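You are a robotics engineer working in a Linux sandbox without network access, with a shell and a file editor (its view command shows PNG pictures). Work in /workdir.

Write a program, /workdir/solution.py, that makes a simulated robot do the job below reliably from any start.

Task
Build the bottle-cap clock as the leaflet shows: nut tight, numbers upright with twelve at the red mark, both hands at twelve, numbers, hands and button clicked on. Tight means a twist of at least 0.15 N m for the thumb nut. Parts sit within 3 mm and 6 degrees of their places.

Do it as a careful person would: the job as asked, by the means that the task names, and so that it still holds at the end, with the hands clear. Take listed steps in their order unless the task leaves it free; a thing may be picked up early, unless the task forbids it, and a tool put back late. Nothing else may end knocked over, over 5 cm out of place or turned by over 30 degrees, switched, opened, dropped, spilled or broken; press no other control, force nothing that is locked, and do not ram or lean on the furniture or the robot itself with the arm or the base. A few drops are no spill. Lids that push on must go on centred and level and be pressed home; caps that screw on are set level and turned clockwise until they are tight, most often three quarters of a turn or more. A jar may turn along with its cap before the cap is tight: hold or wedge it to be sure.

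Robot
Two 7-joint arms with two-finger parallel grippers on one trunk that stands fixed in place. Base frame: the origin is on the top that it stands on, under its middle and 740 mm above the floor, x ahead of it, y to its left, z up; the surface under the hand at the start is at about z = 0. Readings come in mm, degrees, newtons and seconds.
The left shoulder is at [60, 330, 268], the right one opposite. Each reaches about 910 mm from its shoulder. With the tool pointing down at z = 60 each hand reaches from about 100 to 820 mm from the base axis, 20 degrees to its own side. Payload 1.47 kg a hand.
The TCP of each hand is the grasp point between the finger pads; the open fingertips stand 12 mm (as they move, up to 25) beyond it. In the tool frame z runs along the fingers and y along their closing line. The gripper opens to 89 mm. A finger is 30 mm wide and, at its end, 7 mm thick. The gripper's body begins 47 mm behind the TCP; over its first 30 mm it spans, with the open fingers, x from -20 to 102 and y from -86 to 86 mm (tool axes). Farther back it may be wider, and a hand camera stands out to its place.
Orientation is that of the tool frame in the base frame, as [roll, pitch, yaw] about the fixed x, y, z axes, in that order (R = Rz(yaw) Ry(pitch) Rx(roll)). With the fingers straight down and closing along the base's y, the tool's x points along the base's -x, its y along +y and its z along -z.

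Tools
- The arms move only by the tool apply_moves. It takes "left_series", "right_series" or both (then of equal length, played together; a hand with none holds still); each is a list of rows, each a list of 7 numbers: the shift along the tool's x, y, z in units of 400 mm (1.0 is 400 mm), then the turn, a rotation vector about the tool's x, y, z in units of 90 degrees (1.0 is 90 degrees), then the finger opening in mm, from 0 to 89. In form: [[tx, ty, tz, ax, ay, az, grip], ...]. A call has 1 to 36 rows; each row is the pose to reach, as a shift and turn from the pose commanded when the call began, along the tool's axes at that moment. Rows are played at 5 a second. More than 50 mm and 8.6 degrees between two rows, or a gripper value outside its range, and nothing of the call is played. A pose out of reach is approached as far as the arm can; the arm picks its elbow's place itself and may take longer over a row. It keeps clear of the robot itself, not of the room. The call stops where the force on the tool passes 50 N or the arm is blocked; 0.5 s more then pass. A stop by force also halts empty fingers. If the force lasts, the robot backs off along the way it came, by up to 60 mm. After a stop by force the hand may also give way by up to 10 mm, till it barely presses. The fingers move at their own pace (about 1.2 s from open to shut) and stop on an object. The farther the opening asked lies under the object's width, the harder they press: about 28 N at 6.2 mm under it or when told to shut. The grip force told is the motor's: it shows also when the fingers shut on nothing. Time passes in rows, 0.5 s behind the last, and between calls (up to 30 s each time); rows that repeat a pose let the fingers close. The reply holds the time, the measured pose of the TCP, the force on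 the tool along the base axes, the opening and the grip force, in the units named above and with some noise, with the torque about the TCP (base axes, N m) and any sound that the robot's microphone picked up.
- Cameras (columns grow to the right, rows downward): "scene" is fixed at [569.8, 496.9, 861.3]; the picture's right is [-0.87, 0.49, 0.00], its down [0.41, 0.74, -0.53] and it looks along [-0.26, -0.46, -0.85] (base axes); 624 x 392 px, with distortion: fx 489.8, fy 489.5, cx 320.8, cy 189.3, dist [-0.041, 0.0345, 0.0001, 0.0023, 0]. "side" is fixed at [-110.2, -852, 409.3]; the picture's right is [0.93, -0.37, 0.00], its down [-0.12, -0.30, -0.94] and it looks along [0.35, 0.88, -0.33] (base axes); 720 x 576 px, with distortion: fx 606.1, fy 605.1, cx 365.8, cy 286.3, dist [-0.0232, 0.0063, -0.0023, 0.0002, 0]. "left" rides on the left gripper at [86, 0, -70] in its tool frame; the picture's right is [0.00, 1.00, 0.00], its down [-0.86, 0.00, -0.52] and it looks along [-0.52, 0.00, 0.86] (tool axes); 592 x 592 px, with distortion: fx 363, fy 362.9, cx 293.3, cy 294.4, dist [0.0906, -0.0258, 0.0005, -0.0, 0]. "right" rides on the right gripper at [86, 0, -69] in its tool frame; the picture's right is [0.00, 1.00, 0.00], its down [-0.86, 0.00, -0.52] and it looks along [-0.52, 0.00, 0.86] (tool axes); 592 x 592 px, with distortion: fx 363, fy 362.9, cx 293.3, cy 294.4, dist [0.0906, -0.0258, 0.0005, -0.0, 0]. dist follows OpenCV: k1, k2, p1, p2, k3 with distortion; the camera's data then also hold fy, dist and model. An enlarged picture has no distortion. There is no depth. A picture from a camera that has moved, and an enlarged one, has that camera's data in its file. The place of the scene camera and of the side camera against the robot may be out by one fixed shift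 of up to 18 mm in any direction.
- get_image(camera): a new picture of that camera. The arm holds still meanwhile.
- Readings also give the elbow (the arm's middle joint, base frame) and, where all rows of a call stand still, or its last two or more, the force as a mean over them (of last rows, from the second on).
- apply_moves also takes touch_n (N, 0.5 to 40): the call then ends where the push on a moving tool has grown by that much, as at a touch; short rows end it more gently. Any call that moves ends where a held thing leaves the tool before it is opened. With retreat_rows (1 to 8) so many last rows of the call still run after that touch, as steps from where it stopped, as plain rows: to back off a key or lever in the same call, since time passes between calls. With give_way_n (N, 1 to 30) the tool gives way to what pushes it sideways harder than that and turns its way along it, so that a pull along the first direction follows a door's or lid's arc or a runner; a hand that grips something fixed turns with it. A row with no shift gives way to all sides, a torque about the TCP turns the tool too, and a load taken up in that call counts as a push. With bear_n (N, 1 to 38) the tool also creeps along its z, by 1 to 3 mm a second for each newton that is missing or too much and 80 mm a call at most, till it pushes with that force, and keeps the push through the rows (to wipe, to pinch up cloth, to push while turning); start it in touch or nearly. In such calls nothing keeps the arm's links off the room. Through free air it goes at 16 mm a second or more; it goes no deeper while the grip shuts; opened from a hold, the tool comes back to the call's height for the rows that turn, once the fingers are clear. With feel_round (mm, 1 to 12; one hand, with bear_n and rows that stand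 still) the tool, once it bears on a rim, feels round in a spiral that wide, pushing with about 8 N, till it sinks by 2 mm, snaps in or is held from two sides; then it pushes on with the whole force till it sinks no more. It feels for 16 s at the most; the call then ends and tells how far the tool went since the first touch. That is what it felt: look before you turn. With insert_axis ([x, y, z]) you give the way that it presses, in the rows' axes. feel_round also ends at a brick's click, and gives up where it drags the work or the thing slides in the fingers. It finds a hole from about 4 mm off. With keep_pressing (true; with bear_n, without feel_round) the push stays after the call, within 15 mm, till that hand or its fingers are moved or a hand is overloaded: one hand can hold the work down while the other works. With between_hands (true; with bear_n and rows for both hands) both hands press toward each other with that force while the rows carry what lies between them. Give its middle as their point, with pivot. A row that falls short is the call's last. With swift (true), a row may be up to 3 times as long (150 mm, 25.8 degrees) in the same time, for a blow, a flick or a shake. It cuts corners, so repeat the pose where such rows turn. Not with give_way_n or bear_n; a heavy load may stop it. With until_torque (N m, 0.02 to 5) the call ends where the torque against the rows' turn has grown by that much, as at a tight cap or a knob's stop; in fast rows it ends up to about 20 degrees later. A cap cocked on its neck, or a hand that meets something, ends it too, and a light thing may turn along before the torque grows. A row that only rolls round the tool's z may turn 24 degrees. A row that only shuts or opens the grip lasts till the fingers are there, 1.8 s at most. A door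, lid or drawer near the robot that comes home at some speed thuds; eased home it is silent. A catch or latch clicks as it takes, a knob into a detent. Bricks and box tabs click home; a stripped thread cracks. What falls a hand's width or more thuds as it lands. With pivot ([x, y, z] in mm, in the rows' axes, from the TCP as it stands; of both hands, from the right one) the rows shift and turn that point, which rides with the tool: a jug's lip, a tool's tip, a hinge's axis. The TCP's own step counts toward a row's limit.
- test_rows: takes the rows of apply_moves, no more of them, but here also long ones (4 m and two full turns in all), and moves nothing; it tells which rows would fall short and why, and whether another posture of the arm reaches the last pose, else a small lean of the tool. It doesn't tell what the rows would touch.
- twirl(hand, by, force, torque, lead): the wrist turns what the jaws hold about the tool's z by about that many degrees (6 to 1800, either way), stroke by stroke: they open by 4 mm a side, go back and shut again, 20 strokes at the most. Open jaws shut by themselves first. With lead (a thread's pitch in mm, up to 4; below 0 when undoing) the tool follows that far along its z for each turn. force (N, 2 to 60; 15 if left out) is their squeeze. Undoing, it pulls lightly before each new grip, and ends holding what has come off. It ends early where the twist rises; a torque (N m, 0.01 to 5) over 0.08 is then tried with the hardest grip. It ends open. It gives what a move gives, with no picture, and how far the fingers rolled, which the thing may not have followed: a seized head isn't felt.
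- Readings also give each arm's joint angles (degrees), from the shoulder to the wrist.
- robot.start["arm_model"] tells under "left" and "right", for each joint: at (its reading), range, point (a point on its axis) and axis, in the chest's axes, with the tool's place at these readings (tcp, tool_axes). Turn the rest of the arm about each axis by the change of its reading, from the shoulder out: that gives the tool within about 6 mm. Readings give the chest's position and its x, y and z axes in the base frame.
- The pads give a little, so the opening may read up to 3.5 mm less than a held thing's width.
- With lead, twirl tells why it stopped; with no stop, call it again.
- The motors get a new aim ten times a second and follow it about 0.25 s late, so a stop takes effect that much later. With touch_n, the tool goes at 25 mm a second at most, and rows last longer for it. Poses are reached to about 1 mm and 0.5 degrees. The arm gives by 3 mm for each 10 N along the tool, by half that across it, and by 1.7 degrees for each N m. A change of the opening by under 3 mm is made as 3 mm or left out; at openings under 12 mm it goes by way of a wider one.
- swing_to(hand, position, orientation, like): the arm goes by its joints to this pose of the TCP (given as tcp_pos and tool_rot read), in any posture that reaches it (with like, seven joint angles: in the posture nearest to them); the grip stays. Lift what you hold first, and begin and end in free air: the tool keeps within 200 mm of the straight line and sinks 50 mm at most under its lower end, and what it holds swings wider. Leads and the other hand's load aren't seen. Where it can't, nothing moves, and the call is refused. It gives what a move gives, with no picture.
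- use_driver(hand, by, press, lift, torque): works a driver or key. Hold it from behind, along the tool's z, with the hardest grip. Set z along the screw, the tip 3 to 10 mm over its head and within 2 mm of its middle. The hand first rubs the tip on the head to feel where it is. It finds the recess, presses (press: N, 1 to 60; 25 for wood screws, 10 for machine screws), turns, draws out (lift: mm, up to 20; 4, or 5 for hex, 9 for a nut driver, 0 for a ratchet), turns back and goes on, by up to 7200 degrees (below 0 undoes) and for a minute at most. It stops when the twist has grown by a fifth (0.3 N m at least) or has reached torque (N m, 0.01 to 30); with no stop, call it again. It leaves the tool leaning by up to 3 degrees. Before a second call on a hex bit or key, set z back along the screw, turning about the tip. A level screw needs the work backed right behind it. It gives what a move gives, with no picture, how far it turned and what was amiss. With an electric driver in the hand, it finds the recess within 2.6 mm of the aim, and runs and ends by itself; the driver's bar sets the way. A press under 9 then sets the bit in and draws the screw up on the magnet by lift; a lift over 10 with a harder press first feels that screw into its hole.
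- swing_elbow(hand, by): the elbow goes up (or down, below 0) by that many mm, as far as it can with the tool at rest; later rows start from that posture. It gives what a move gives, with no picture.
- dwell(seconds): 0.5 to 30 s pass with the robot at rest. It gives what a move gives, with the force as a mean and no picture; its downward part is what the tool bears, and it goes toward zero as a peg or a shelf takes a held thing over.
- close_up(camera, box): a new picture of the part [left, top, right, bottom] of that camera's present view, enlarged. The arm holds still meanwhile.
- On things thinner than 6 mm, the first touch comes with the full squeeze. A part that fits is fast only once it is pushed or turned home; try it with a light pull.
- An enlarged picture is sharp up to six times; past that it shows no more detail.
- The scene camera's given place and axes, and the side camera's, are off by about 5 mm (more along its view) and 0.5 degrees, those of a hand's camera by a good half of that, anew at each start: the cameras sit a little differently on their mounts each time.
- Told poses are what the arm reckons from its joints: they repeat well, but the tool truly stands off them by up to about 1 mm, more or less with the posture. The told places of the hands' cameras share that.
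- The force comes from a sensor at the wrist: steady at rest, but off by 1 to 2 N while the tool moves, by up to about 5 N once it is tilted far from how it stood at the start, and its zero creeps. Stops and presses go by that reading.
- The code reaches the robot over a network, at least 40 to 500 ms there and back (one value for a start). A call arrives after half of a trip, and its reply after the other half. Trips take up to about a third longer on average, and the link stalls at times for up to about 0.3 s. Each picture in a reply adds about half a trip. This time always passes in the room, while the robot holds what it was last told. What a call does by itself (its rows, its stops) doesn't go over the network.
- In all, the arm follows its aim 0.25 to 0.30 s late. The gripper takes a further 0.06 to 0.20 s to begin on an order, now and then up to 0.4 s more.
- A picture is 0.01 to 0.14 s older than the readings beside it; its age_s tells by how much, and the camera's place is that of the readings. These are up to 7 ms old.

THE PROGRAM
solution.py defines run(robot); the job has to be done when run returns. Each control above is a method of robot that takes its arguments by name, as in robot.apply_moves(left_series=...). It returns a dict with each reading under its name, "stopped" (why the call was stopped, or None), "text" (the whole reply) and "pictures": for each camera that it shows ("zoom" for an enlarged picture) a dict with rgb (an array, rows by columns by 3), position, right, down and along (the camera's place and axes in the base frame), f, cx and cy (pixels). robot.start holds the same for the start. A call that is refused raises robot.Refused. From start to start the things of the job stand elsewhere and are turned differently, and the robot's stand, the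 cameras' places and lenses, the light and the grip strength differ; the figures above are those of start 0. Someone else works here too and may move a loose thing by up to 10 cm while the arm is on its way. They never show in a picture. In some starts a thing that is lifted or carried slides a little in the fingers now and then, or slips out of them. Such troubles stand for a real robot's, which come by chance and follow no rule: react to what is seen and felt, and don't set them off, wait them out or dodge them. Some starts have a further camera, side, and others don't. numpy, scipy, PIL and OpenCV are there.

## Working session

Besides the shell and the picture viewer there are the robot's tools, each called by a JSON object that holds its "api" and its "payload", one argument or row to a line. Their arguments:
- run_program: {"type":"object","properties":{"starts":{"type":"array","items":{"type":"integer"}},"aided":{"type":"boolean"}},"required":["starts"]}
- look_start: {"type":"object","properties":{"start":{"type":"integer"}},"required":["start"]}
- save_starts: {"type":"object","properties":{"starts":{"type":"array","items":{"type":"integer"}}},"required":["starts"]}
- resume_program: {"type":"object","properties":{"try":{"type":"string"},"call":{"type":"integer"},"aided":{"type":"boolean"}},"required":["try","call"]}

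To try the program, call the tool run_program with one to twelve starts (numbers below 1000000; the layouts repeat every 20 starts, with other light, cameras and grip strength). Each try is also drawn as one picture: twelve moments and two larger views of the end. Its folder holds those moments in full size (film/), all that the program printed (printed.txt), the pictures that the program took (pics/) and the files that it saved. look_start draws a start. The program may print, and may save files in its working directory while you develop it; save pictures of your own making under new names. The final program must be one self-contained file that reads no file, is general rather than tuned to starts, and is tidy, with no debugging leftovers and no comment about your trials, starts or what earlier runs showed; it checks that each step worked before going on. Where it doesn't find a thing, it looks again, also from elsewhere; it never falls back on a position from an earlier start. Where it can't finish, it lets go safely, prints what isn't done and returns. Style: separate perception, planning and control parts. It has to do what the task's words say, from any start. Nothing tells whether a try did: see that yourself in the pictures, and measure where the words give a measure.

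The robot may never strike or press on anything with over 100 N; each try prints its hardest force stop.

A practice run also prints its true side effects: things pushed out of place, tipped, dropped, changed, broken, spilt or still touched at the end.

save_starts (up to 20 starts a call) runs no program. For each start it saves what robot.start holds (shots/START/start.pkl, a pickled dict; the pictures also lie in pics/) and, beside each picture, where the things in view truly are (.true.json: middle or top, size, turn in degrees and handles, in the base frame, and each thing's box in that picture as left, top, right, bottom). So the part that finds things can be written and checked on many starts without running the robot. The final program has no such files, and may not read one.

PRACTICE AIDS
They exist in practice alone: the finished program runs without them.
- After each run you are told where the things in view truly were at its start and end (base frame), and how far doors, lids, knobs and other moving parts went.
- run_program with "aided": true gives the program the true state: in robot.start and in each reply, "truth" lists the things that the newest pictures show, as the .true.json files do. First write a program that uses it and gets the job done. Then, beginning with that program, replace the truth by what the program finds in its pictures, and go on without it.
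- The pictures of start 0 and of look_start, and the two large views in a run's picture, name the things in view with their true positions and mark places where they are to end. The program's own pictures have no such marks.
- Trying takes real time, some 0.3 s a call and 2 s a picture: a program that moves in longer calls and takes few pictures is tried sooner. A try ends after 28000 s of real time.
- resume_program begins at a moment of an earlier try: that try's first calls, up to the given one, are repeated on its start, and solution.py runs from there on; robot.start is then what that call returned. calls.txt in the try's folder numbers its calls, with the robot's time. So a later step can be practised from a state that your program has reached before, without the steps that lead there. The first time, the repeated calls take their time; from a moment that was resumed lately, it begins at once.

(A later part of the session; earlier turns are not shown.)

```bash
cd /workdir && cat src/p6_looking.py dev/log.py dev/t0.py dev/t7.py dev/common.py
```

```text
# ---------------------------------------------------------------------------
# Control: two arms that take turns, and looking for things with them
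# ---------------------------------------------------------------------------

# Rounds of views from high above: the arm, the camera's x and y, and its heading.
SURVEYS = ((("left", 300, 330, 160), ("left", 300, 30, 180), ("right", 300, -400, 200)),
           (("right", 370, -520, 170), ("right", 380, -200, 200), ("left", 380, 120, 160), ("left", 350, 380, 190)))
SURVEY_HEIGHT, WIDE_HEIGHT, CLOSE_HEIGHT = 520.0, 290.0, 75.0
LOOSE_PARTS = (WASHER, NUT, HOUR_HAND, MINUTE_HAND, BUTTON)
WELL_SEEN = 0.55


class Crew:
    """Both arms; one works at a time while the other keeps out of its way."""

    def __init__(self, robot):
        self.arms = {side: Arm(robot, side) for side in ("left", "right")}
        self.bench = Bench([arm.chain for arm in self.arms.values()])
        self.arm = self.arms["left"]
        self.calibrated_on = {}
        self.overviews = []

    @property
    def chains(self):
        return [self.arm.chain] + [arm.chain for arm in self.arms.values() if arm is not self.arm]

    def use(self, chain):
        for arm in self.arms.values():
            if arm.chain is chain:
                self.arm = arm
            else:
                self.park(arm)

    def use_for(self, *points):
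        """Sets to work the arm that reaches the points best, with its camera calibrated."""
        def effort(chain):
            far = max(length((point - chain.foot)[:2]) for point in points)
            return max(far - 640, 0) + far / 100 + 4 * (chain is not self.arm.chain)

        self.use(min(self.chains, key=effort))
        self.calibrate()

    def park(self, arm):
        goal = parking_pose(arm.chain, self.bench)
        if gap_between(arm.tool, goal)[0] > 30:
            self.rise(arm)
            arm.swing(goal)

    def rise(self, arm):
        """Lifts the tool into free air."""
        azimuth, radius, z, *_, roll = arm.chain.polar(arm.tool, arm.angles)
        if z < 220:
            arm.travel(arm.chain.from_polar((azimuth, np.clip(radius, 270, 430), 260, 0, 0, roll)), self.obstacles())

    def freshen(self):
        """Brings the arm back into its usual posture, elbow up."""
        self.rise(self.arm)
        azimuth, radius, z, *_ = self.arm.chain.polar(self.arm.tool)
        self.arm.swing(self.arm.chain.from_polar((azimuth, np.clip(radius, 270, 400), max(z, 280), 0, 0, 0)))

    def obstacles(self):
        return self.bench.obstacles()

    def visit(self, point, height, rolls):
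        """Takes the camera to a vantage near each roll in turn, beginning at the nearer end."""
        arm, obstacles = self.arm, self.obstacles()
        arm.opening = max(arm.opening, 89.0 if height > 150 else 60.0)
        now = arm.chain.polar(arm.tool, arm.angles)[5]
        tools = vantages(arm, point, height, sorted(rolls, reverse=abs(max(rolls) - now) < abs(min(rolls) - now)), obstacles)
        if len(tools) < min(len(rolls), 2):
            raise Trouble(f"the {arm.side} arm has no vantage of {np.round(point)}")
        for tool in tools:
            arm.travel(tool, obstacles)
            yield arm

    def survey(self, stands):
        """Views of the whole table from high above."""
        views = []
        for side, x, y, yaw in stands:
            self.use(self.arms[side].chain)
            self.rise(self.arm)
            self.arm.swing(frame((x, y, SURVEY_HEIGHT), axes_from(-UP, heading(yaw - 90))) @ inverse(self.arm.mount))
            self.arm.set_fingers(89)
            if not self.arm.lens.cast.any():
                self.arm.lens.learn_cast(self.arm.look())
            views.append(self.arm.look())
        return views

    def get_bearings(self):
        """Finds the large things, the papers and the movement."""
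        bench, views = self.bench, []
        for stands in SURVEYS:
            views += self.survey(stands)
            for thing in (CRADLE, DIAL, TRAY, STRIP):
                taken = [bench.solids(other)[0] for other in bench.poses]
                pose = bench.poses.get(thing, find_large(views, thing, RISER_TOP * (thing is DIAL), taken))
                if pose is not None:
                    bench.poses[thing] = pose
            missing = [thing.name for thing in (CRADLE, DIAL, TRAY, STRIP) if thing not in bench.poses]
            if not missing:
                break
        else:
            raise Trouble(f"not found: {', '.join(missing)}")
        bench.poses[DIAL] = facing_right_way(views, DIAL, bench.poses[DIAL])
        bench.stands = [RISER.moved(shift(z=-RISER_TOP) @ bench.poses[DIAL])]
        self.add_overviews(views)

    def add_overviews(self, views):
        """Learns from wide views where the papers stand and where the table is bare."""
        self.overviews += views
        self.bench.papers = find_papers(self.overviews, self.bench.stands[:1] + self.bench.solids(DIAL)[:1])
        grid = map_grid((150, 560))
        roomy = bare_table(self.overviews, grid) > 45
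        self.bench.bare_spots = list(grid[::5, ::5][roomy[::5, ::5]])

    def calibrate(self):
        """Measures how the working arm's camera sits, on the cradle or on the board once that lies there."""
        arm, bench = self.arm, self.bench
        thing = DIAL if DIAL in bench.fitted else CRADLE
        if self.calibrated_on.get(arm.side) is thing:
            return
        guess = level(bench.poses[thing])
        guess[2, 3] = CRADLE_SEAT * (thing is DIAL)
        point = carry(guess, thing.middle)
        views = [arm.look(point, 1.15 * thing.size) for height, rolls in ((215, (0,)), (100, (-120, -40, 40, 120)))
                 for _ in self.visit(point, height, rolls)]
        others = [solid for part in bench.fitted if part is not thing for solid in bench.solids(part)]
        own_poses = [find_near(view, thing, guess) for view in views]
        pose = calibrate(views, thing.shape, guess, own_poses, others)
        pose = facing_right_way(views, thing, pose)
        if agreement(views, thing.shape, pose, None, others) < 0.45:
            raise Trouble(f"the {arm.side} camera does not show the {thing.name} as expected")
        if thing is DIAL:
            bench.move_board(pose)
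        else:
            bench.poses[thing] = pose
        self.calibrated_on[arm.side] = thing

    def see(self, part, guess, spread, reach, others=None):
        """The part's pose near the guess, from where the camera stands; None if it isn't there."""
        point = carry(guess, part.middle)
        view = self.arm.look(point, 1.15 * part.size + 16)
        if others is None:
            others = self.bench.near(point, part)
        pose, shown = refine([view], part, guess, spread, reach, others)
        return pose if shown > WELL_SEEN else None

    def check_base(self):
        """Measures anew the cradle, or the board once that lies on it, from where the camera stands."""
        arm, bench = self.arm, self.bench
        thing = DIAL if DIAL in bench.fitted else CRADLE
        others = [solid for part in bench.fitted if part is not thing for solid in bench.solids(part)]
        if arm.load:
            others += [solid.moved(arm.tool @ arm.load.hold) for solid in arm.load.part.shape.solids]
        view = arm.look(carry(bench.poses[thing], thing.middle), 1.05 * thing.size)
        pose = fit([view], thing.shape, bench.poses[thing], (2, 2, 0.5, 0.1, 0.1, 0.7), (3, 2, 1.4, 1, 0.6), None, others)
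        if agreement([view], thing.shape, pose, None, others) < 0.4:
            raise Trouble(f"the {thing.name} does not show where it was")
        if thing is DIAL:
            bench.move_board(pose)
        else:
            bench.poses[thing] = pose

    def measure_shaft(self):
        """Measures where the movement's shaft stands."""
        bench = self.bench
        point, views = carry(bench.poses[MOVEMENT], (0, 0, 42)), []
        for arm in self.visit(point, 65, (-45, 45)):
            views.append(arm.look(point, 60))
        self.check_base()
        others = [solid for part in bench.fitted if part is not MOVEMENT for solid in bench.solids(part)]
        pose = fit(views, SHAFT, bench.poses[MOVEMENT], (2, 2, 0.5, 0, 0, 0), (2, 1.5, 1, 0.6, 0.4, 0.3), None, others)
        if agreement(views, SHAFT, pose, None, others) < 0.35:
            raise Trouble("the shaft does not show in the middle of the board")
        bench.poses[MOVEMENT] = pose

    def wide_view(self, point):
        self.use_for(point)
        return next(self.visit(point, WIDE_HEIGHT, (0,))).look()

    def take_stock(self):
        """Finds the loose parts about the strip and reads the caps on the tray."""
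        bench = self.bench
        view = self.wide_view(place_of(bench.poses[STRIP]) + (30, 0, 0))
        bench.poses[STRIP] = level(find_near(view, STRIP, bench.poses[STRIP], held=True))
        self.add_overviews([view])
        self.read_caps()
        for part in LOOSE_PARTS:
            self.find_in([view], part)
        if WASHER in bench.poses:
            x, y, z = place_of(bench.poses[WASHER])
            bench.stands.append(turned_body([(8.5, 0), (8.5, max(z - 1, 1))], 12, (x, y)))

    def read_caps(self):
        bench = self.bench
        point = carry(bench.poses[TRAY], (0, 0, 25))
        self.use_for(point)
        for arm in self.visit(point, 210, (-90, 90)):
            view = arm.look(point, 280)
            bench.poses[TRAY] = level(find_near(view, TRAY, bench.poses[TRAY], held=True))
            unread = [cap for cap in CAPS if cap not in bench.poses]
            bench.poses.update(read_tray(view, bench.poses[TRAY], unread))
            if all(cap in bench.poses for cap in CAPS):
                break
        bench.stands += [turned_body([(13, 0), (13, 26)], 12, carry(bench.poses[TRAY], place)[:2]) for place in TRAY_PLACES]

    def find_in(self, views, part):
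        """Takes a close look at what the wide views show of the part's paint; tells whether that was the part."""
        if part is DIAL:
            return self.find_board(views)
        tried = []
        for view in views:
            for blob in blobs_of(view, part, self.bench.lookalikes(part), 12)[:3]:
                point = self.on_surface(view, blob.middle, part)
                if all(length(point - other) > 25 for other in tried):
                    tried.append(point)
                    if self.locate(part, point):
                        return True
        return False

    def on_surface(self, view, pixel, part):
        """The point just above whatever lies under a pixel."""
        points = np.array([view.at_height(pixel, z) for z in range(70, 0, -2)])
        gaps = np.min([solid.distance(points) for solid in self.bench.obstacles(part)], axis=0)
        return points[np.argmax((gaps < 4) | (points[:, 2] < 5))]

    def locate(self, part, point):
        """Measures from three sides how a part lies near the point; tells whether it is there."""
        self.use_for(point, place_of(self.bench.poses[CRADLE]))
        known, blobs = self.bench.lookalikes(part), []
        for arm in self.visit(point, CLOSE_HEIGHT + part.size / 2, (-90, 0, 90)):
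            view = arm.look(point, 1.3 * part.size + 40)
            found = blobs_of(view, part, known, point[2])
            if found:
                blobs.append(min(found, key=lambda blob: length(blob.middle - view.project(point))))
        pose = pose_from_blobs(blobs, part, self.bench.near(point - 5 * UP, part)) if len(blobs) > 1 else None
        if pose is None:
            return False
        if part in (WASHER, NUT) and tilt_of(pose) > 90:
            pose = pose @ frame(part.middle) @ turn(x=180) @ frame(-part.middle)
        if tilt_of(pose) < 4:
            pose = refine([blob.view for blob in blobs], part, level(pose), (1, 1, 1, 0, 0, 2), 1)[0]
        self.bench.poses[part] = pose
        return True

    def find_board(self, views):
        guess = find_large(views, DIAL, RISER_TOP)
        if guess is None:
            return False
        point = carry(guess, DIAL.middle)
        self.use_for(point, place_of(self.bench.poses[CRADLE]))
        views = [arm.look(point, 330) for arm in self.visit(point, 210, (-60, 60))]
        pose = fit(views, DIAL.shape, find_near(views[-1], DIAL, guess), (5, 5, 15, 5, 5, 3), (6, 4, 3, 2, 1.4, 1, 0.6))
        if agreement(views, DIAL.shape, pose) < WELL_SEEN:
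            return False
        self.bench.poses[DIAL] = facing_right_way(views, DIAL, level(pose) if tilt_of(pose) < 1 else pose)
        return True

    def search(self, part, last_seen):
        """Looks for a part where it was last seen, then where it may have got to, then everywhere."""
        bench = self.bench
        bench.poses.pop(part, None)
        if last_seen is None and self.find_in(self.overviews, part):
            return
        for point in [last_seen] + [place_of(bench.poses[thing]) for thing in (CRADLE, STRIP, TRAY)]:
            if point is not None and self.find_in([self.wide_view(point * (1, 1, 0))], part):
                return
        for stands in SURVEYS:
            if self.find_in(self.survey(stands), part):
                return
        raise Missing(f"the {part.name} is nowhere to be seen")


# ---- development logging (not part of the final program) ----
import pickle as _pk, time as _tm, traceback as _tb, os as _os
_LOG=open('log.txt','a'); _N=[0]; _T0=_tm.time()
def L(*a):
    print(*[np.round(x,2).tolist() if isinstance(x,np.ndarray) else (round(x,2) if isinstance(x,float) else x) for x in a],file=_LOG,flush=True)
def P6(p): return np.r_[place_of(p),yaw_of(p),tilt_of(p)]
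_note=Arm.note
def _note2(self,reply):
    r=_note(self,reply)
    extra=[l for l in reply['text'].split('\n') if not l.startswith(('left_','right_','chest','time_s')) and 'joints allow' not in l and l.strip() and not l.startswith('truth')]
    if reply is not self.robot.start: L(' ',self.side[0],reply['time_s'],np.r_[place_of(self.tool),yaw_of(self.tool),180-tilt_of(self.tool)].round(1),'w',self.width,'F',self.force,*[e.replace('; the commanded pose now lies on the row\'s line, as far along as the tool got','').replace('the force on the tool changed by as much as was asked','TOUCH')[:330] for e in extra])
    return r
Arm.note=_note2
_look=Arm.look
def _look2(self,point=None,size=None):
    v=_look(self,point,size); _N[0]+=1; v.n=_N[0]
    _pk.dump(dict(rgb=v.rgb.astype(np.uint8),f=v.focal,cx=v.centre[0],cy=v.centre[1],position=v.told[:3,3],right=v.told[:3,0],down=v.told[:3,1],along=v.told[:3,2],tcp=place_of(v.tool),R=v.tool[:3,:3],w=self.width,offset=self.lens.offset,cast=self.lens.cast,side=self.side),open(f'v{v.n:03d}.pkl','wb'))
    L('  view',v.n,self.side[0])
    return v
Arm.look=_look2
def SHOW(v,items,tag=''):
    im=np.clip(v.rgb[:,:,::-1]*1.2,0,255).astype(np.uint8).copy()
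    for shape,pose in items:
        for q in edges_in_sight(v,shape,pose,(),False)[1]: cv2.circle(im,(int(q[0]*16),int(q[1]*16)),14,(255,0,255),-1,cv2.LINE_AA,4)
    cv2.imwrite(f'o{v.n:03d}{tag}.jpg',im)

def calibrate_arm(arm,shape,guess,obstacles):
    centre=place_of(guess); az,radius,*_=arm.chain.polar(frame(centre))
    stand=np.array([az,min(radius,600),centre[2]+190,0,0,0.]); views=[]
    for roll,d in ((0,(0,0,0)),(125,(0,0,0)),(-125,(0,0,0)),(-60,(0,50,-70)),(0,(0,-50,-70))):
        arm.travel(arm.chain.from_polar(stand+np.r_[d,0,0,roll]),obstacles); views.append(arm.look(centre+(0,0,8),250))
    arm.lens.learn_cast(views[0])
    pose=calibrate(views,shape,guess,(8,8,0,0,0,3)); L('cal',arm.side,six_of(arm.lens.offset),P6(pose),agreement(views,shape,pose)); return pose
def refit(arm,shape,guess,size,spread,reaches,point=None,paint=None,name=''):
    v=arm.look(carry(guess,(shape.points.min(0)+shape.points.max(0))/2) if point is None else point,size)
    p=fit([v],shape,guess,spread,reaches,paint); L('fit',name,P6(p),'d',six_of(inverse(guess)@p),'agree',agreement([v],shape,p)); SHOW(v,[(shape,p)],name); return p
def take(arm,part,src,plan,obs,size,spread=(3,3,.3,0,0,3),reaches=(3,2,1,.6,.4)):
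    arm.opening=part.width+plan.room
    arm.travel(src@plan.grasp@shift(z=-(HOVER if part is not DIAL else 70)),obs)
    src=refit(arm,part.shape,src,size,spread,reaches,name='pick')
    pick=src@plan.grasp
    arm.move(pick@shift(z=-20)); L('left',arm.feel_to(pick))
    hold=inverse(arm.tool)@src
    arm.set_fingers(part.width-8); arm.load=Load(part,hold)
    arm.move(shift(z=HOVER)@arm.aim,pace=10)
    return hold

def resume(robot,n):
    now=robot.start; robot.start=_pk.load(open(f'/workdir/shots/{n}/start.pkl','rb')); arms=Arm(robot,'left'),Arm(robot,'right')
    for a in arms: a.wait(); a.reckon(); a.opening=a.width
    return arms
def run(robot):
  try:
    _,a=resume(robot,5); a.opening=7.
    a.lens.offset=motion([-2.12, 2.67, 6.13, 0.05, -0.07, 0.11])
    g=shift(-.6,-.5,-25.2)@a.aim; hold=motion([0.09, 0.3, 26.58, -179.9, -0.6, 0.31])
    def steps(limit,n=20):
        for k in range(n):
            a.note(robot.apply_moves(right_series=[[0,0,1/400,0,0,0,a.opening]]*3)); L('   z',a.tool[2,3]-g[2,3],'F',a.force,place_of(a.tool)-place_of(g),a.reply['right_torque'],'SNAP' if 'snap' in a.reply['text'] else '')
            if a.force[2]>limit: break
    def ups():
        for k in range(12):
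            a.note(robot.apply_moves(right_series=[[0,0,-1.2/400,0,0,0,a.opening]]*3)); L('   up z',a.tool[2,3]-g[2,3],'F',a.force[2])
            if a.force[2]<0.5: break
        a.reckon()
    def see(name,where): return refit(a,HOUR_HAND.shape,where,100,(1,1,3,3,5,5),(3,2,1,.6,.4),name=name)
    a.move(shift(z=13)@g,pace=5); a.look(place_of(a.tool@hold)+(0,0,3),40)
    a.move(shift(z=8)@g,pace=3); steps(13); p=see('pressed',a.tool@hold); L('slid',six_of(inverse(hold)@inverse(a.tool)@p)); ups()
    a.set_fingers(21); p=see('released',p)
    top=shift(z=9+1.5)@g
    a.move(shift(z=3)@top,pace=5); a.set_fingers(6); a.move(top,pace=2); p=see('above',p); steps(28); p=see('pressed2',p); ups()
    a.move(shift(z=3)@top,pace=5); a.set_fingers(21); p=see('after',p)
    a.move(shift(z=1)@g,pace=4); a.set_fingers(7); p=see('regrip',p)
    for k in range(4):
        a.play([a.aim@turn(z=3)],rest=2); L('turn',yaw_of(a.tool),a.reply['right_torque'])
    a.set_fingers(21); p=see('turned',p@turn(z=-6))
    a.set_fingers(7); L('pull',a.feel_to(shift(z=4)@a.aim,3,1),a.force)
  except Exception: L(_tb.format_exc())
  L('real',_tm.time()-_T0)
import sys,glob,pickle,copy,json,os
for _f in sorted(glob.glob('/workdir/src/p*.py')): exec(compile(open(_f).read(),_f,'exec'),globals())
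np.set_printoptions(precision=2,suppress=True,linewidth=170)
def load(path,lens=None,w=88.8):
    p=pickle.load(open(path,'rb'))
    if 'dist' in p:
        K=np.array([[p['f'],0,p['cx']],[0,p['fy'],p['cy']],[0,0,1]]); K2=K.copy(); K2[1,1]=p['f']
        p['rgb']=cv2.undistort(p['rgb'],K,p['dist'],None,K2)
    return View(p,lens or Lens(),frame(p['tcp'],p['R']),finger_solids(w) if 'finger_solids' in globals() else [])
def overlay(view,items,crop=None,size=592,gain=1.2):
    im=np.clip(view.rgb[:,:,::-1]*gain,0,255).astype(np.uint8)
    x0,y0,s=0,0,592
    if crop is not None:
        c=view.project(crop[0]); s=int(crop[1]*view.scale(crop[0])); x0,y0=int(c[0]-s/2),int(c[1]-s/2)
    k=size/s
    im=cv2.warpAffine(im,np.array([[k,0,-k*x0],[0,k,-k*y0]]),(size,size),flags=cv2.INTER_LINEAR)
    for shape,pose in items:
        idx,px,_=edges_in_sight(view,shape,pose,(),False)
        for q in (px-(x0,y0))*k: cv2.circle(im,(int(q[0]*16),int(q[1]*16)),12,(255,0,255),-1,cv2.LINE_AA,4)
    return im
def tile(ims,cols,out='/workdir/tmp/s.png'):
    ims=list(ims)
    while len(ims)%cols: ims.append(np.zeros_like(ims[0]))
    cv2.imwrite(out,np.vstack([np.hstack(ims[i:i+cols]) for i in range(0,len(ims),cols)]))
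def label(im,t): cv2.putText(im,t,(4,14),0,0.45,(0,255,255),1); return im
from scipy.spatial import cKDTree
def dims_fit(build,dims,V,pose,spread,reaches=(2,1.5,1,0.7,0.5,0.4,0.3),lens=False,sig=1.0,name=''):
    keys=list(dims); dims=dict(dims); sp=np.r_[spread,[sig]*len(keys),np.array([4,4,4,.5,.5,.5])*lens]
    for r in reaches:
        S=build(**dims); G=[]
        for k in keys:
            S2=build(**{**dims,k:dims[k]+1e-3}); d,i=cKDTree(S2.points).query(S.points)
            G.append((S2.points[i]-S.points)/1e-3*(d<0.01)[:,None])
        G=np.array(G).reshape(len(keys),len(S.points),3); tree=cKDTree(S.points); M=[]
        for v in V:
            e=match_edges(v,S,pose,r); i=tree.query(e.points)[1]; P0=e.points.copy()
            def misses(t,e=e,g=G[:,i],P0=P0):
                pts=P0+np.tensordot(t[6:-6],g,1)
                px=e.view.pixels_of(carry(inverse(e.view.pose@motion(t[-6:]))@pose@motion(t[:6]),pts))
                return np.sum((px-e.targets)*e.normals,1)/e.scale
            e.misses=misses; M.append(e)
        t=adjust(M,lambda t,v:t,np.zeros(len(sp)),sp,max(r/2,1/M[0].scale))
        pose=pose@motion(t[:6])
        for k,d in zip(keys,t[6:-6]): dims[k]+=d
        if lens: V[0].lens.offset=V[0].lens.offset@motion(t[-6:])
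    S=build(**dims)
    print(name,six_of(pose),{k:round(float(v),2) for k,v in dims.items()},'agree',round(agreement(V,S,pose),2),six_of(V[0].lens.offset) if lens else '')
    return S,pose
```

View /workdir/start0/pics/000_scene.png

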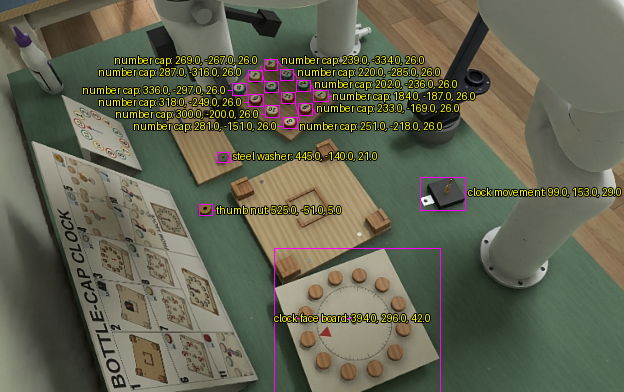

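```bash
cd /workdir && cat dev/t4.py dev/t5.py dev/t3.py; ls runs; grep -h "twirl\|stopped" runs/012_start5/log.txt runs/011_start5/log.txt 2>/dev/null | head -20
```

```text
CAP=Part('cap',Shape([turned_body([(16,0),(13.6,6)],24)],[(circle(LABEL_RADIUS,6),UP)]),'pale',32,(0,3),turns(15))
CAPL=Shape([box((-.1,.1),(-.1,.1),(0,.1))],[(circle(LABEL_RADIUS,6),UP)])
def resume(robot,n):
    now=robot.start; robot.start=_pk.load(open(f'/workdir/shots/{n}/start.pkl','rb')); arms=Arm(robot,'left'),Arm(robot,'right')
    for a in arms: a.wait(); a.reckon(); a.opening=a.width
    return arms
def calibrate_arm(arm,shape,guess,obstacles):
    centre=place_of(guess); az,radius,*_=arm.chain.polar(frame(centre))
    stand=np.array([az,min(radius,600),centre[2]+95,0,0,0.]); views=[]
    for roll,d in ((0,(0,0,120)),(0,(0,0,0)),(125,(0,0,0)),(-125,(0,0,0)),(-60,(0,50,0))):
        arm.travel(arm.chain.from_polar(stand+np.r_[d,0,0,roll]),obstacles); views.append(arm.look(centre+(0,0,8),220))
    arm.lens.learn_cast(views[0])
    pose=calibrate(views,shape,guess,(8,8,0,.2,.2,3)); L('cal',arm.side,six_of(arm.lens.offset),P6(pose),agreement(views,shape,pose)); return pose
def run(robot):
  try:
    _,a=resume(robot,5)
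    cr=shift(344.6,-49,0); bd=cr@shift(z=28); st=shift(433.7,-305.8,0)@turn(z=-86); tr=shift(247.4,-305,0)@turn(z=-6.8)
    mk=lambda *it:[s.moved(p) for sh,p in it for s in sh.solids]
    obs=mk((CRADLE,cr),(DIAL.shape,bd),(SHAFT,cr@shift(z=12)),(STRIP,st),(TRAY,tr))+[Solid([(x,y,z) for y in(-500,300) for x,z in((590,0),(800,0),(760,300),(800,300))])]
    a.opening=60.; bd=calibrate_arm(a,DIAL.shape,bd,obs)
    vs=[]
    for roll in (0,90):
        a.travel(pointing_down(place_of(bd)+(0,0,90),45+roll),obs); vs.append(a.look(place_of(bd)+(0,0,25),60))
    sh=fit(vs,SHAFT,bd@shift(z=-16),(2,2,.5,0,0,0),(2,1.5,1,.6,.4,.3)); L('shaft',six_of(inverse(bd)@sh),agreement(vs,SHAFT,sh)); [SHOW(v,[(SHAFT,sh)]) for v in vs]
    off=shift(*six_of(inverse(bd)@sh)[:2],0)
    for p in TRAY_PLACES:
        c=carry(tr,p)+(0,0,6); az=bearing(c-a.chain.foot); yaw=az+140
        a.travel(pointing_down(c-75*heading(yaw)+(0,0,105),yaw),obs); a.look(c,36)
    def bring(part,src,seat,size,spread,over):
        nonlocal bd
        plan=next(plan_moves([a.chain],part,src,fixed_targets(part,bd@seat),obs))
        shape=part.shape
        if part is CAP: part.shape=CAPL
        hold=take(a,part,src,plan,obs,size,spread)
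        a.travel(shift(z=over)@plan.target@inverse(hold),obs)
        hold=inverse(a.tool)@refit(a,part.shape,a.tool@hold,size,(1.5,1.5,.3,0,0,spread[5]),(2,1,.6,.4),name='held')
        part.shape=shape; L('hold',six_of(hold))
        old=bd; bd=refit(a,DIAL.shape,bd,220,(2,2,1,.3,.3,1),(2,1,.6),name='dial')
        return bd@inverse(old)@plan.target@inverse(hold)
    def leave(part,at):
        a.set_fingers(part.width+5); a.load=None; a.move(shift(z=30)@a.aim,pace=15); a.look(at,70)
    def bear(n,rows=10,**kw):
        a.play([a.aim],rest=rows,bear_n=n,**kw)
    g=bring(CAP,shift(309,-234,23)@turn(z=-22),frame(peg_place(3)+(0,0,9)),45,(3,3,.3,0,0,0),25)
    a.move(shift(z=10)@g); L('cap left',a.feel_to(shift(z=-2)@g)-2)
    for n in (8,15,25): bear(n); L('bear',n,a.tool[2,3]-g[2,3])
    L('pull',a.feel_to(shift(z=5)@a.aim,4,1)); leave(CAP,carry(bd,peg_place(3)+(0,0,12)))
    g=bring(HOUR_HAND,shift(410.1,-317.8,10)@turn(z=-86),off@shift(z=19),100,(3,3,.3,0,0,3),32)
    a.move(shift(z=26)@g); L('hour left',a.feel_to(shift(z=-2)@g)-2)
    for n in (8,15,25): bear(n); L('bear',n,a.tool[2,3]-g[2,3])
    L('pull',a.feel_to(shift(z=5)@a.aim,4,1)); leave(HOUR_HAND,carry(bd,(10,0,25)))
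    g=bring(MINUTE_HAND,shift(565.3,-336.7,0)@turn(z=96),off@shift(z=29),130,(3,3,.3,0,0,3),22)
    a.move(shift(z=16)@g); L('minute left',a.feel_to(shift(z=-2)@g)-2)
    for n in (8,15,25): bear(n); L('bear',n,a.tool[2,3]-g[2,3])
    L('pull',a.feel_to(shift(z=5)@a.aim,4,1)); leave(MINUTE_HAND,carry(bd,(10,0,30)))
    g=bring(BUTTON,shift(533.5,-468.6,0),off@shift(z=38),30,(3,3,.3,0,0,0),14)
    a.move(shift(z=8)@g); L('button left',a.feel_to(shift(z=-2)@g)-2)
    for n in (8,15,25): bear(n); L('bear',n,a.tool[2,3]-g[2,3])
    L('pull',a.feel_to(shift(z=5)@a.aim,4,1)); leave(BUTTON,carry(bd,(0,0,30)))
  except Exception: L(_tb.format_exc())
  L('real',_tm.time()-_T0)

def resume(robot,n):
    now=robot.start; robot.start=_pk.load(open(f'/workdir/shots/{n}/start.pkl','rb')); arms=Arm(robot,'left'),Arm(robot,'right')
    for a in arms: a.wait(); a.reckon(); a.opening=a.width
    return arms
def run(robot):
  try:
    _,a=resume(robot,5); a.opening=7.
    a.lens.offset=motion([-2.12, 2.67, 6.13, 0.05, -0.07, 0.11])
    cr=shift(344.6,-49,0); bd=shift(344.55,-49.29,27.98)@turn(z=-.45); st=shift(433.7,-305.8,0)@turn(z=-86); tr=shift(247.4,-305,0)@turn(z=-6.8)
    mk=lambda *it:[s.moved(p) for sh,p in it for s in sh.solids]
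    obs=mk((CRADLE,cr),(DIAL.shape,bd),(SHAFT,cr@shift(z=12)),(STRIP,st),(TRAY,tr))+[Solid([(x,y,z) for y in(-500,300) for x,z in((590,0),(800,0),(760,300),(800,300))])]
    off=shift(.76,.22,0)
    def bring(part,src,seat,size,spread,over):
        nonlocal bd
        plan=next(plan_moves([a.chain],part,src,fixed_targets(part,bd@seat),obs))
        hold=take(a,part,src,plan,obs,size,spread)
        a.travel(shift(z=over)@plan.target@inverse(hold),obs)
        hold=inverse(a.tool)@refit(a,part.shape,a.tool@hold,size,(1.5,1.5,.3,0,0,spread[5]),(2,1,.6,.4),name='held')
        L('hold',six_of(hold))
        old=bd; bd=refit(a,DIAL.shape,bd,220,(2,2,1,.3,.3,1),(2,1,.6),name='dial')
        return bd@inverse(old)@plan.target@inverse(hold),hold
    def profile(part,g,hold,size):
        L('left',a.feel_to(shift(z=-2)@g)-2); aim=a.aim; deep=0
        while a.force[2]<22 and deep<22:
            deep+=1; a.note(robot.apply_moves(right_series=[[0,0,1/400,0,0,0,a.opening]]*3)); L('   z',a.tool[2,3]-g[2,3],'F',a.force[2])
        p=refit(a,part.shape,a.tool@hold,size,(.3,.3,3,0,0,1),(3,2,1,.6,.4),name='pressed'); L('slid',six_of(inverse(hold)@inverse(a.tool)@p))
        for k in range(9):
            a.note(robot.apply_moves(right_series=[[0,0,-1.2/400,0,0,0,a.opening]]*3)); L('   up z',a.tool[2,3]-g[2,3],'F',a.force[2])
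            if a.force[2]<-3: break
        a.reckon(); a.set_fingers(part.width+6); a.load=None; a.play([shift(z=30)@a.aim],pace=15,rest=1); a.reckon()
        c=carry(bd,(0,0,22)); vs=[]
        for yaw in (90,-30):
            a.travel(pointing_down(c+20*heading(yaw)+(0,0,55),yaw,15),obs); vs.append(a.look(c,70))
        p=fit(vs,part.shape,g@hold,(1,1,5,1,1,3),(4,3,2,1,.6,.4)); L('seated',part.name,six_of(inverse(bd)@p)); [SHOW(v,[(part.shape,p)]) for v in vs]
    profile(HOUR_HAND,shift(z=-25.2)@a.aim,motion([0.09, 0.3, 26.58, -179.9, -0.6, 0.31]),100)
    g,hold=bring(MINUTE_HAND,shift(565.3,-336.7,0)@turn(z=96),off@shift(z=29),130,(3,3,.3,0,0,3),22)
    a.move(shift(z=16)@g); profile(MINUTE_HAND,g,hold,130)
    g,hold=bring(BUTTON,shift(533.5,-468.6,0),off@shift(z=38),30,(3,3,.3,0,0,0),14)
    a.move(shift(z=8)@g); profile(BUTTON,g,hold,30)
  except Exception: L(_tb.format_exc())
  L('real',_tm.time()-_T0)

CAP=Part('cap',Shape([turned_body([(16,0),(13.6,6)],24)],[(circle(LABEL_RADIUS,6),UP)]),'pale',32,(0,3),turns(15))
CAPL=Shape([box((-.1,.1),(-.1,.1),(0,.1))],[(circle(LABEL_RADIUS,6),UP)])
def run(robot):
  try:
    robot.start={**_pk.load(open('/workdir/shots/5/start.pkl','rb')),**{k:v for k,v in robot.start.items() if k!='pictures'}}
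    a=Arm(robot,'right')
    cr=shift(344.6,-49,0); bd=cr@shift(z=28); st=shift(433.7,-305.8,0)@turn(z=-86); tr=shift(247.4,-305,0)@turn(z=-6.8)
    mk=lambda *it:[s.moved(p) for sh,p in it for s in sh.solids]
    obs=mk((CRADLE,cr),(DIAL.shape,bd),(SHAFT,cr@shift(z=12)),(STRIP,st),(TRAY,tr))+[Solid([(x,y,z) for y in(-500,300) for x,z in((590,0),(800,0),(760,300),(800,300))])]
    bd=calibrate_arm(a,DIAL.shape,bd,obs)
    vs=[]
    for roll in (0,90):
        a.travel(pointing_down(place_of(bd)+(0,0,90),45+roll),obs); vs.append(a.look(place_of(bd)+(0,0,25),60))
    sh=fit(vs,SHAFT,bd@shift(z=-16),(2,2,.5,0,0,0),(2,1.5,1,.6,.4,.3)); L('shaft',six_of(inverse(bd)@sh),agreement(vs,SHAFT,sh)); [SHOW(v,[(SHAFT,sh)]) for v in vs]
    off=shift(*six_of(inverse(bd)@sh)[:2],0)
    def bring(part,src,z,size,spread,over=46):
        nonlocal bd
        plan=next(plan_moves([a.chain],part,src,fixed_targets(part,bd@off@shift(z=z)),obs))
        hold=take(a,part,src,plan,obs,size,spread)
        a.travel(shift(z=over-z)@plan.target@inverse(hold),obs)
        hold=inverse(a.tool)@refit(a,part.shape,a.tool@hold,size,(1.5,1.5,.3,0,0,spread[5]),(2,1,.6,.4),name='held')
        bd=refit(a,DIAL.shape,bd,220,(2,2,1,.3,.3,1),(2,1,.6),name='dial')
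        return bd@off@shift(z=z)@turn(z=yaw_of(plan.target)-yaw_of(bd))@inverse(hold)
    def leave(part):
        a.set_fingers(part.width+5); a.load=None; a.move(shift(z=50)@a.aim,pace=15); a.look(place_of(bd)+(0,0,25),70)
    g=bring(WASHER,shift(407.8,-217.1,20.2),9,40,(3,3,.3,0,0,0))
    a.move(shift(z=36)@g); L('washer left',a.feel_to(g)); leave(WASHER)
    g=bring(NUT,shift(476.7,-278.9,10)@turn(z=12.5),6.6,40,(3,3,.3,0,0,10))
    a.move(shift(z=38)@g); L('nut left',a.feel_to(g,4))
    for i in range(3):
        a.note(robot.twirl(hand='right',by=1800,force=15,torque=0.25,lead=1.0)); a.reckon(); L({k:v for k,v in a.reply.items() if not k.startswith(('left','chest','text','pic'))})
        a.look(place_of(bd)+(0,0,20),50)
        if a.reply['stopped']: break
    leave(NUT)
  except Exception: L(_tb.format_exc())
  L('real',_tm.time()-_T0)
002_start0
003_start0
004_start1
004_start10
004_start2
004_start3
004_start4
004_start5
004_start6
004_start7
004_start8
004_start9
005_start11
005_start12
005_start13
005_start14
005_start15
005_start16
005_start17
005_start18
005_start19
006_start0
007_start5
008_start5
009_start5
010_start5
011_start5
012_start5
013_start5
014_start5
015_start5
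016_start5
  r 233.8 [344.1, -49.7, 68.2, 45.0, 0.4] w 23.6 F [0.1, -0.3, -0.3] stopped in row 11 (right hand): the force on the tool changed by as much as was asked; the commanded pose now lies on the row's line, as far along as the tool got
  r 262.2 [344.0, -50.0, 67.2, 45.3, 0.5] w 21.1 F [0.7, 0.5, -0.2] stopped in row 13 (right hand): the force on the tool changed by as much as was asked; the commanded pose now lies on the row's line, as far along as the tool got
{'stopped': None, 'time_s': 324.9, 'right_tcp_pos': [345.1, -50.3, 64.4], 'right_tool_rot': [179.6, 0.7, -104.8], 'right_contact_force': [0.3, -0.2, -0.2], 'right_mean force': [0.2, -0.14, -0.14], 'right_torque': [0.03, 0.05, 0.01], 'right_gripper_width': 32.9, 'right_finger_force': 0.1, 'right_joint angles': [20.1, 4.1, 23.9, 143.6, -1.8, 32.4, 150.3], 'right_elbow': [117.0, -286.0, 556.7], 'fingers rolled': 1050.0, 'strokes': 7}
{'stopped': None, 'time_s': 386.2, 'right_tcp_pos': [344.9, -50.0, 62.6], 'right_tool_rot': [-179.7, 1.1, -104.7], 'right_contact_force': [0.0, 0.3, -0.2], 'right_mean force': [-0.08, 0.15, -0.06], 'right_torque': [-0.03, 0.0, 0.0], 'right_gripper_width': 32.9, 'right_finger_force': 0.0, 'right_joint angles': [27.5, 3.9, 16.7, 144.3, -1.7, 31.0, 150.3], 'right_elbow': [114.8, -284.0, 556.8], 'fingers rolled': 900.0, 'strokes': 6}
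  r 421.7 [344.6, -49.9, 62.6, 65.7, 1.2] w 32.9 F [0.0, 0.2, 0.1] fingers rolled: 243.0 strokes: 4 stopped: the twist at the wrist rose to the torque asked for
{'stopped': 'the twist at the wrist rose to the torque asked for', 'time_s': 421.7, 'right_tcp_pos': [344.6, -49.9, 62.6], 'right_tool_rot': [179.8, -1.2, 65.7], 'right_contact_force': [0.0, 0.2, 0.1], 'right_mean force': [0.21, -0.05, 0.1], 'right_torque': [-0.03, 0.02, 0.0], 'right_gripper_width': 32.9, 'right_finger_force': 0.1, 'right_joint angles': [19.4, 4.0, 24.8, 144.4, -2.8, 30.8, -19.2], 'right_elbow': [117.0, -286.8, 557.1], 'fingers rolled': 243.0, 'strokes': 4}
```

```bash
cd /workdir && grep -v "^   z\|^   up" runs/016_start5/log.txt | cut -c1-220 | head -60; head -12 runs/016_start5/calls.txt | cut -c1-160; tail -3 runs/016_start5/calls.txt | cut -c1-160; grep -h "fit\|hold\|left " runs/010_start5/log.txt | cut -c1-200 | head -20
```

```text
  l 581.5 [294.9, 440.0, 330.1, 25.0, 0.2] w 34.1 F [0.6, 0.5, 0.1]
  r 582.8 [345.5, -48.8, 99.3, 0.1, 0.1] w 14.9 F [0.3, 0.1, 0.3]
  r 584.6 [344.5, -49.4, 86.5, 0.1, 0.1] w 14.9 F [0.1, -0.2, 0.2]
  view 1 r
  r 586.8 [345.3, -49.7, 82.0, 0.1, 0.1] w 14.9 F [0.4, -0.2, 0.1]
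  r 588.3 [345.1, -49.7, 81.0, 0.1, 0.1] w 14.9 F [0.3, -0.2, 0.3]
  r 589.9 [345.0, -49.7, 79.9, 0.1, 0.1] w 14.9 F [0.3, -0.1, 0.3]
  r 591.4 [345.2, -49.7, 78.9, 0.1, 0.1] w 14.9 F [0.1, 0.0, 0.1]
  r 593.0 [345.0, -49.7, 77.9, 0.1, 0.1] w 14.9 F [0.2, -0.2, 0.2]
  r 594.5 [345.2, -49.8, 76.8, 0.1, 0.1] w 14.9 F [0.1, -0.1, 0.3]
  r 596.1 [345.1, -49.7, 75.7, 0.1, 0.1] w 14.9 F [0.2, 0.0, 0.4]
  r 597.6 [345.1, -49.7, 74.9, 0.1, 0.1] w 14.9 F [0.4, -0.1, 0.2]
  r 599.2 [345.2, -49.7, 73.6, 0.1, 0.1] w 14.9 F [0.3, -0.2, 0.2]
  r 600.7 [345.2, -49.5, 73.2, 0.1, 0.1] w 14.9 F [-0.2, -0.1, 1.8]
  r 602.2 [345.3, -49.5, 73.1, 0.1, 0.1] w 14.9 F [-0.5, -0.5, 3.6]
  r 603.8 [345.4, -49.5, 73.2, 0.1, 0.1] w 14.9 F [-1.5, -1.5, 6.2]
  r 605.3 [345.4, -49.4, 73.2, 0.1, 0.0] w 14.9 F [-2.7, -2.2, 9.0]
  r 607.1 [345.4, -49.4, 73.1, 0.1, 0.0] w 14.9 F [-3.7, -3.3, 11.8]
  r 608.6 [345.3, -49.3, 73.1, 0.1, 0.0] w 14.9 F [-4.7, -4.2, 14.4]
  view 2 r
fit pressed [344.92, -48.71, 46.73, -0.12, 0.68] d [-0.48, 0.88, 0.21, 0.01, 0.86, 0.16] agree 0.94
slid [-0.48, 0.88, 0.21, 0.01, 0.86, 0.16]
  r 610.8 [345.4, -49.3, 73.1, 0.1, 0.0] w 14.9 F [-3.8, -3.6, 12.0]
  r 612.4 [345.4, -49.3, 73.2, 0.1, 0.0] w 14.9 F [-2.7, -2.6, 9.2]
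  r 613.9 [345.3, -49.3, 73.2, 0.1, 0.0] w 14.9 F [-1.6, -1.5, 6.5]
  r 615.5 [345.3, -49.3, 73.3, 0.1, 0.1] w 14.9 F [-0.6, -0.7, 3.8]
  r 617.0 [345.1, -49.5, 74.2, 0.1, 0.1] w 14.9 F [0.4, 0.1, 0.1]
  r 618.6 [345.1, -49.5, 74.1, 0.1, 0.1] w 21.1 F [0.3, 0.0, 0.0]
  view 3 r
fit released [344.44, -48.83, 47.62, 0.34, 5.15] d [-0.48, -0.12, 0.88, -0.54, 4.46, 0.47] agree 0.93
  r 621.0 [345.1, -49.2, 87.3, 0.1, 0.1] w 21.1 F [0.4, 0.0, -0.1]
  r 622.8 [345.1, -49.2, 87.1, 0.1, 0.1] w 6.5 F [0.4, -0.1, 0.2]
  r 624.4 [345.1, -49.2, 83.6, 0.1, 0.1] w 6.5 F [0.4, -0.2, 0.1]
  view 4 r
fit above [344.22, -49.12, 47.65, 0.33, 5.66] d [-0.23, -0.29, 0.01, 0.11, 0.52, -0.01] agree 0.91
  r 626.5 [345.2, -49.2, 83.8, 0.1, 0.1] w 6.5 F [0.5, -0.2, 0.2]
  r 628.0 [345.0, -49.0, 83.0, 0.1, 0.1] w 6.5 F [0.5, 0.0, 0.1]
  r 629.6 [345.4, -49.4, 82.0, 0.1, 0.1] w 6.5 F [0.1, -0.1, 0.4]
  r 631.2 [345.6, -49.2, 81.8, 0.1, 0.1] w 6.5 F [0.6, -0.2, 2.5]
  r 632.7 [345.7, -49.1, 81.7, 0.1, 0.1] w 6.5 F [-0.5, -1.1, 5.8]
  r 634.3 [345.7, -49.2, 81.7, 0.1, 0.1] w 6.5 F [-1.0, -0.4, 7.8]
  r 635.8 [345.7, -49.2, 81.6, 0.1, 0.1] w 6.5 F [-0.4, -1.6, 9.8]
  r 637.4 [345.7, -49.2, 81.5, 0.1, 0.1] w 6.5 F [-1.3, -2.4, 12.4]
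  r 638.9 [345.7, -48.7, 81.4, 0.1, 0.1] w 6.5 F [-2.2, -3.2, 15.0]
  r 640.4 [345.5, -48.9, 80.6, 0.0, 0.1] w 6.5 F [-2.7, -3.7, 15.7] heard: snap
  r 642.0 [345.5, -48.9, 80.6, 0.1, 0.0] w 6.5 F [-5.0, -3.6, 18.5]
  r 643.5 [345.6, -48.8, 80.6, 0.1, 0.1] w 6.5 F [-5.9, -4.6, 21.1]
  r 645.1 [345.6, -48.7, 80.6, 0.1, 0.1] w 6.8 F [-6.7, -5.2, 23.8]
  r 647.2 [345.9, -49.3, 80.5, 0.0, 0.2] w 3.7 F [-7.9, -8.6, 27.5]
  r 648.8 [345.9, -49.3, 80.5, 0.0, 0.3] w 3.7 F [-8.3, -10.4, 30.5]
  view 5 r
fit pressed2 [344.05, -48.82, 47.66, 0.26, 7.04] d [-0.16, 0.3, -0.0, -3.62, 0.2, -0.05] agree 0.89
  r 650.9 [345.9, -49.2, 80.5, 0.0, 0.3] w 3.7 F [-7.6, -9.6, 27.7]
  r 652.4 [345.9, -49.2, 80.5, 0.0, 0.3] w 3.7 F [-6.3, -8.9, 24.9]
  r 654.0 [345.9, -49.3, 80.5, 0.0, 0.2] w 3.7 F [-4.5, -6.7, 19.5]
  r 655.6 [345.9, -49.3, 80.5, 0.0, 0.2] w 3.7 F [-3.5, -5.8, 16.8]
  r 657.2 [345.9, -49.3, 80.5, 0.0, 0.2] w 3.7 F [-2.5, -4.9, 13.9]
  r 658.8 [345.9, -49.4, 80.5, 0.0, 0.2] w 3.7 F [-1.5, -3.9, 11.1]
  r 660.4 [345.8, -49.4, 80.5, 0.0, 0.1] w 3.7 F [-0.5, -3.1, 8.3]
  r 661.9 [345.8, -49.4, 80.5, 0.0, 0.1] w 3.7 F [1.5, -1.4, 2.8]
1 3.9 s swing_to
2 5.3 s dwell
3 9.0 s swing_to
4 10.4 s dwell
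5 10.8 s test_rows
6 12.8 s apply_moves
7 13.2 s close_up
8 13.8 s test_rows
9 20.5 s apply_moves
10 20.9 s close_up
11 21.5 s test_rows
12 29.5 s apply_moves
309 681.1 s close_up
310 683.6 s apply_moves
311 685.6 s apply_moves
cal left [2.87, -0.2, 2.31, -0.07, 0.07, 0.1] [370.11, 182.07, 35.0, -13.45, 0.0] 0.85
fit pick [160.77, 16.19, -0.33, 95.92, 0.0] d [-0.03, 0.74, -0.33, 0.0, 0.0, -0.08] agree 0.7
fit held [343.13, -47.3, 57.84, 0.18, 0.92] d [0.11, 1.08, -0.61, 1.32, -0.04, 0.16] agree 0.63
fit cradle [345.07, -49.94, -0.78, -0.16, 0.0] d [2.07, -1.24, -0.78, 0.0, 0.0, -0.16] agree 0.57
  l 90.4 [344.8, -50.5, 39.9, -90.3, 1.0] w 56.1 F [0.1, 0.1, 1.0] stopped in row 6 (left hand): the force on the tool changed by as much as was asked; the commanded pose now lies on the row's line, a
fit placed [345.11, -50.28, 11.83, 0.16, 0.0] d [0.04, -0.33, 0.61, 0.0, 0.0, 0.31] agree 0.71
fit pick [370.17, 182.1, 34.94, -13.45, 0.0] d [0.05, 0.05, -0.06, 0.0, 0.0, -0.0] agree 0.85
fit held [370.55, 183.0, 70.27, -13.35, 0.18] d [0.46, 1.1, -0.02, 0.07, -0.06, 0.0] agree 0.91
fit held [344.1, -49.98, 81.57, -0.08, 0.14] d [-0.62, 0.28, -0.14, 0.01, 0.17, 0.06] agree 0.88
  l 149.9 [304.4, -121.5, 59.3, -30.5, 0.3] w 25.1 F [0.3, -0.3, -1.1] stopped in row 13 (left hand): the force on the tool changed by as much as was asked; the commanded pose now lies on the row's li
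fit placed [345.26, -49.76, 28.11, 0.19, 0.11] d [0.18, 0.18, 0.89, -0.04, -0.11, 0.35] agree 0.85
```

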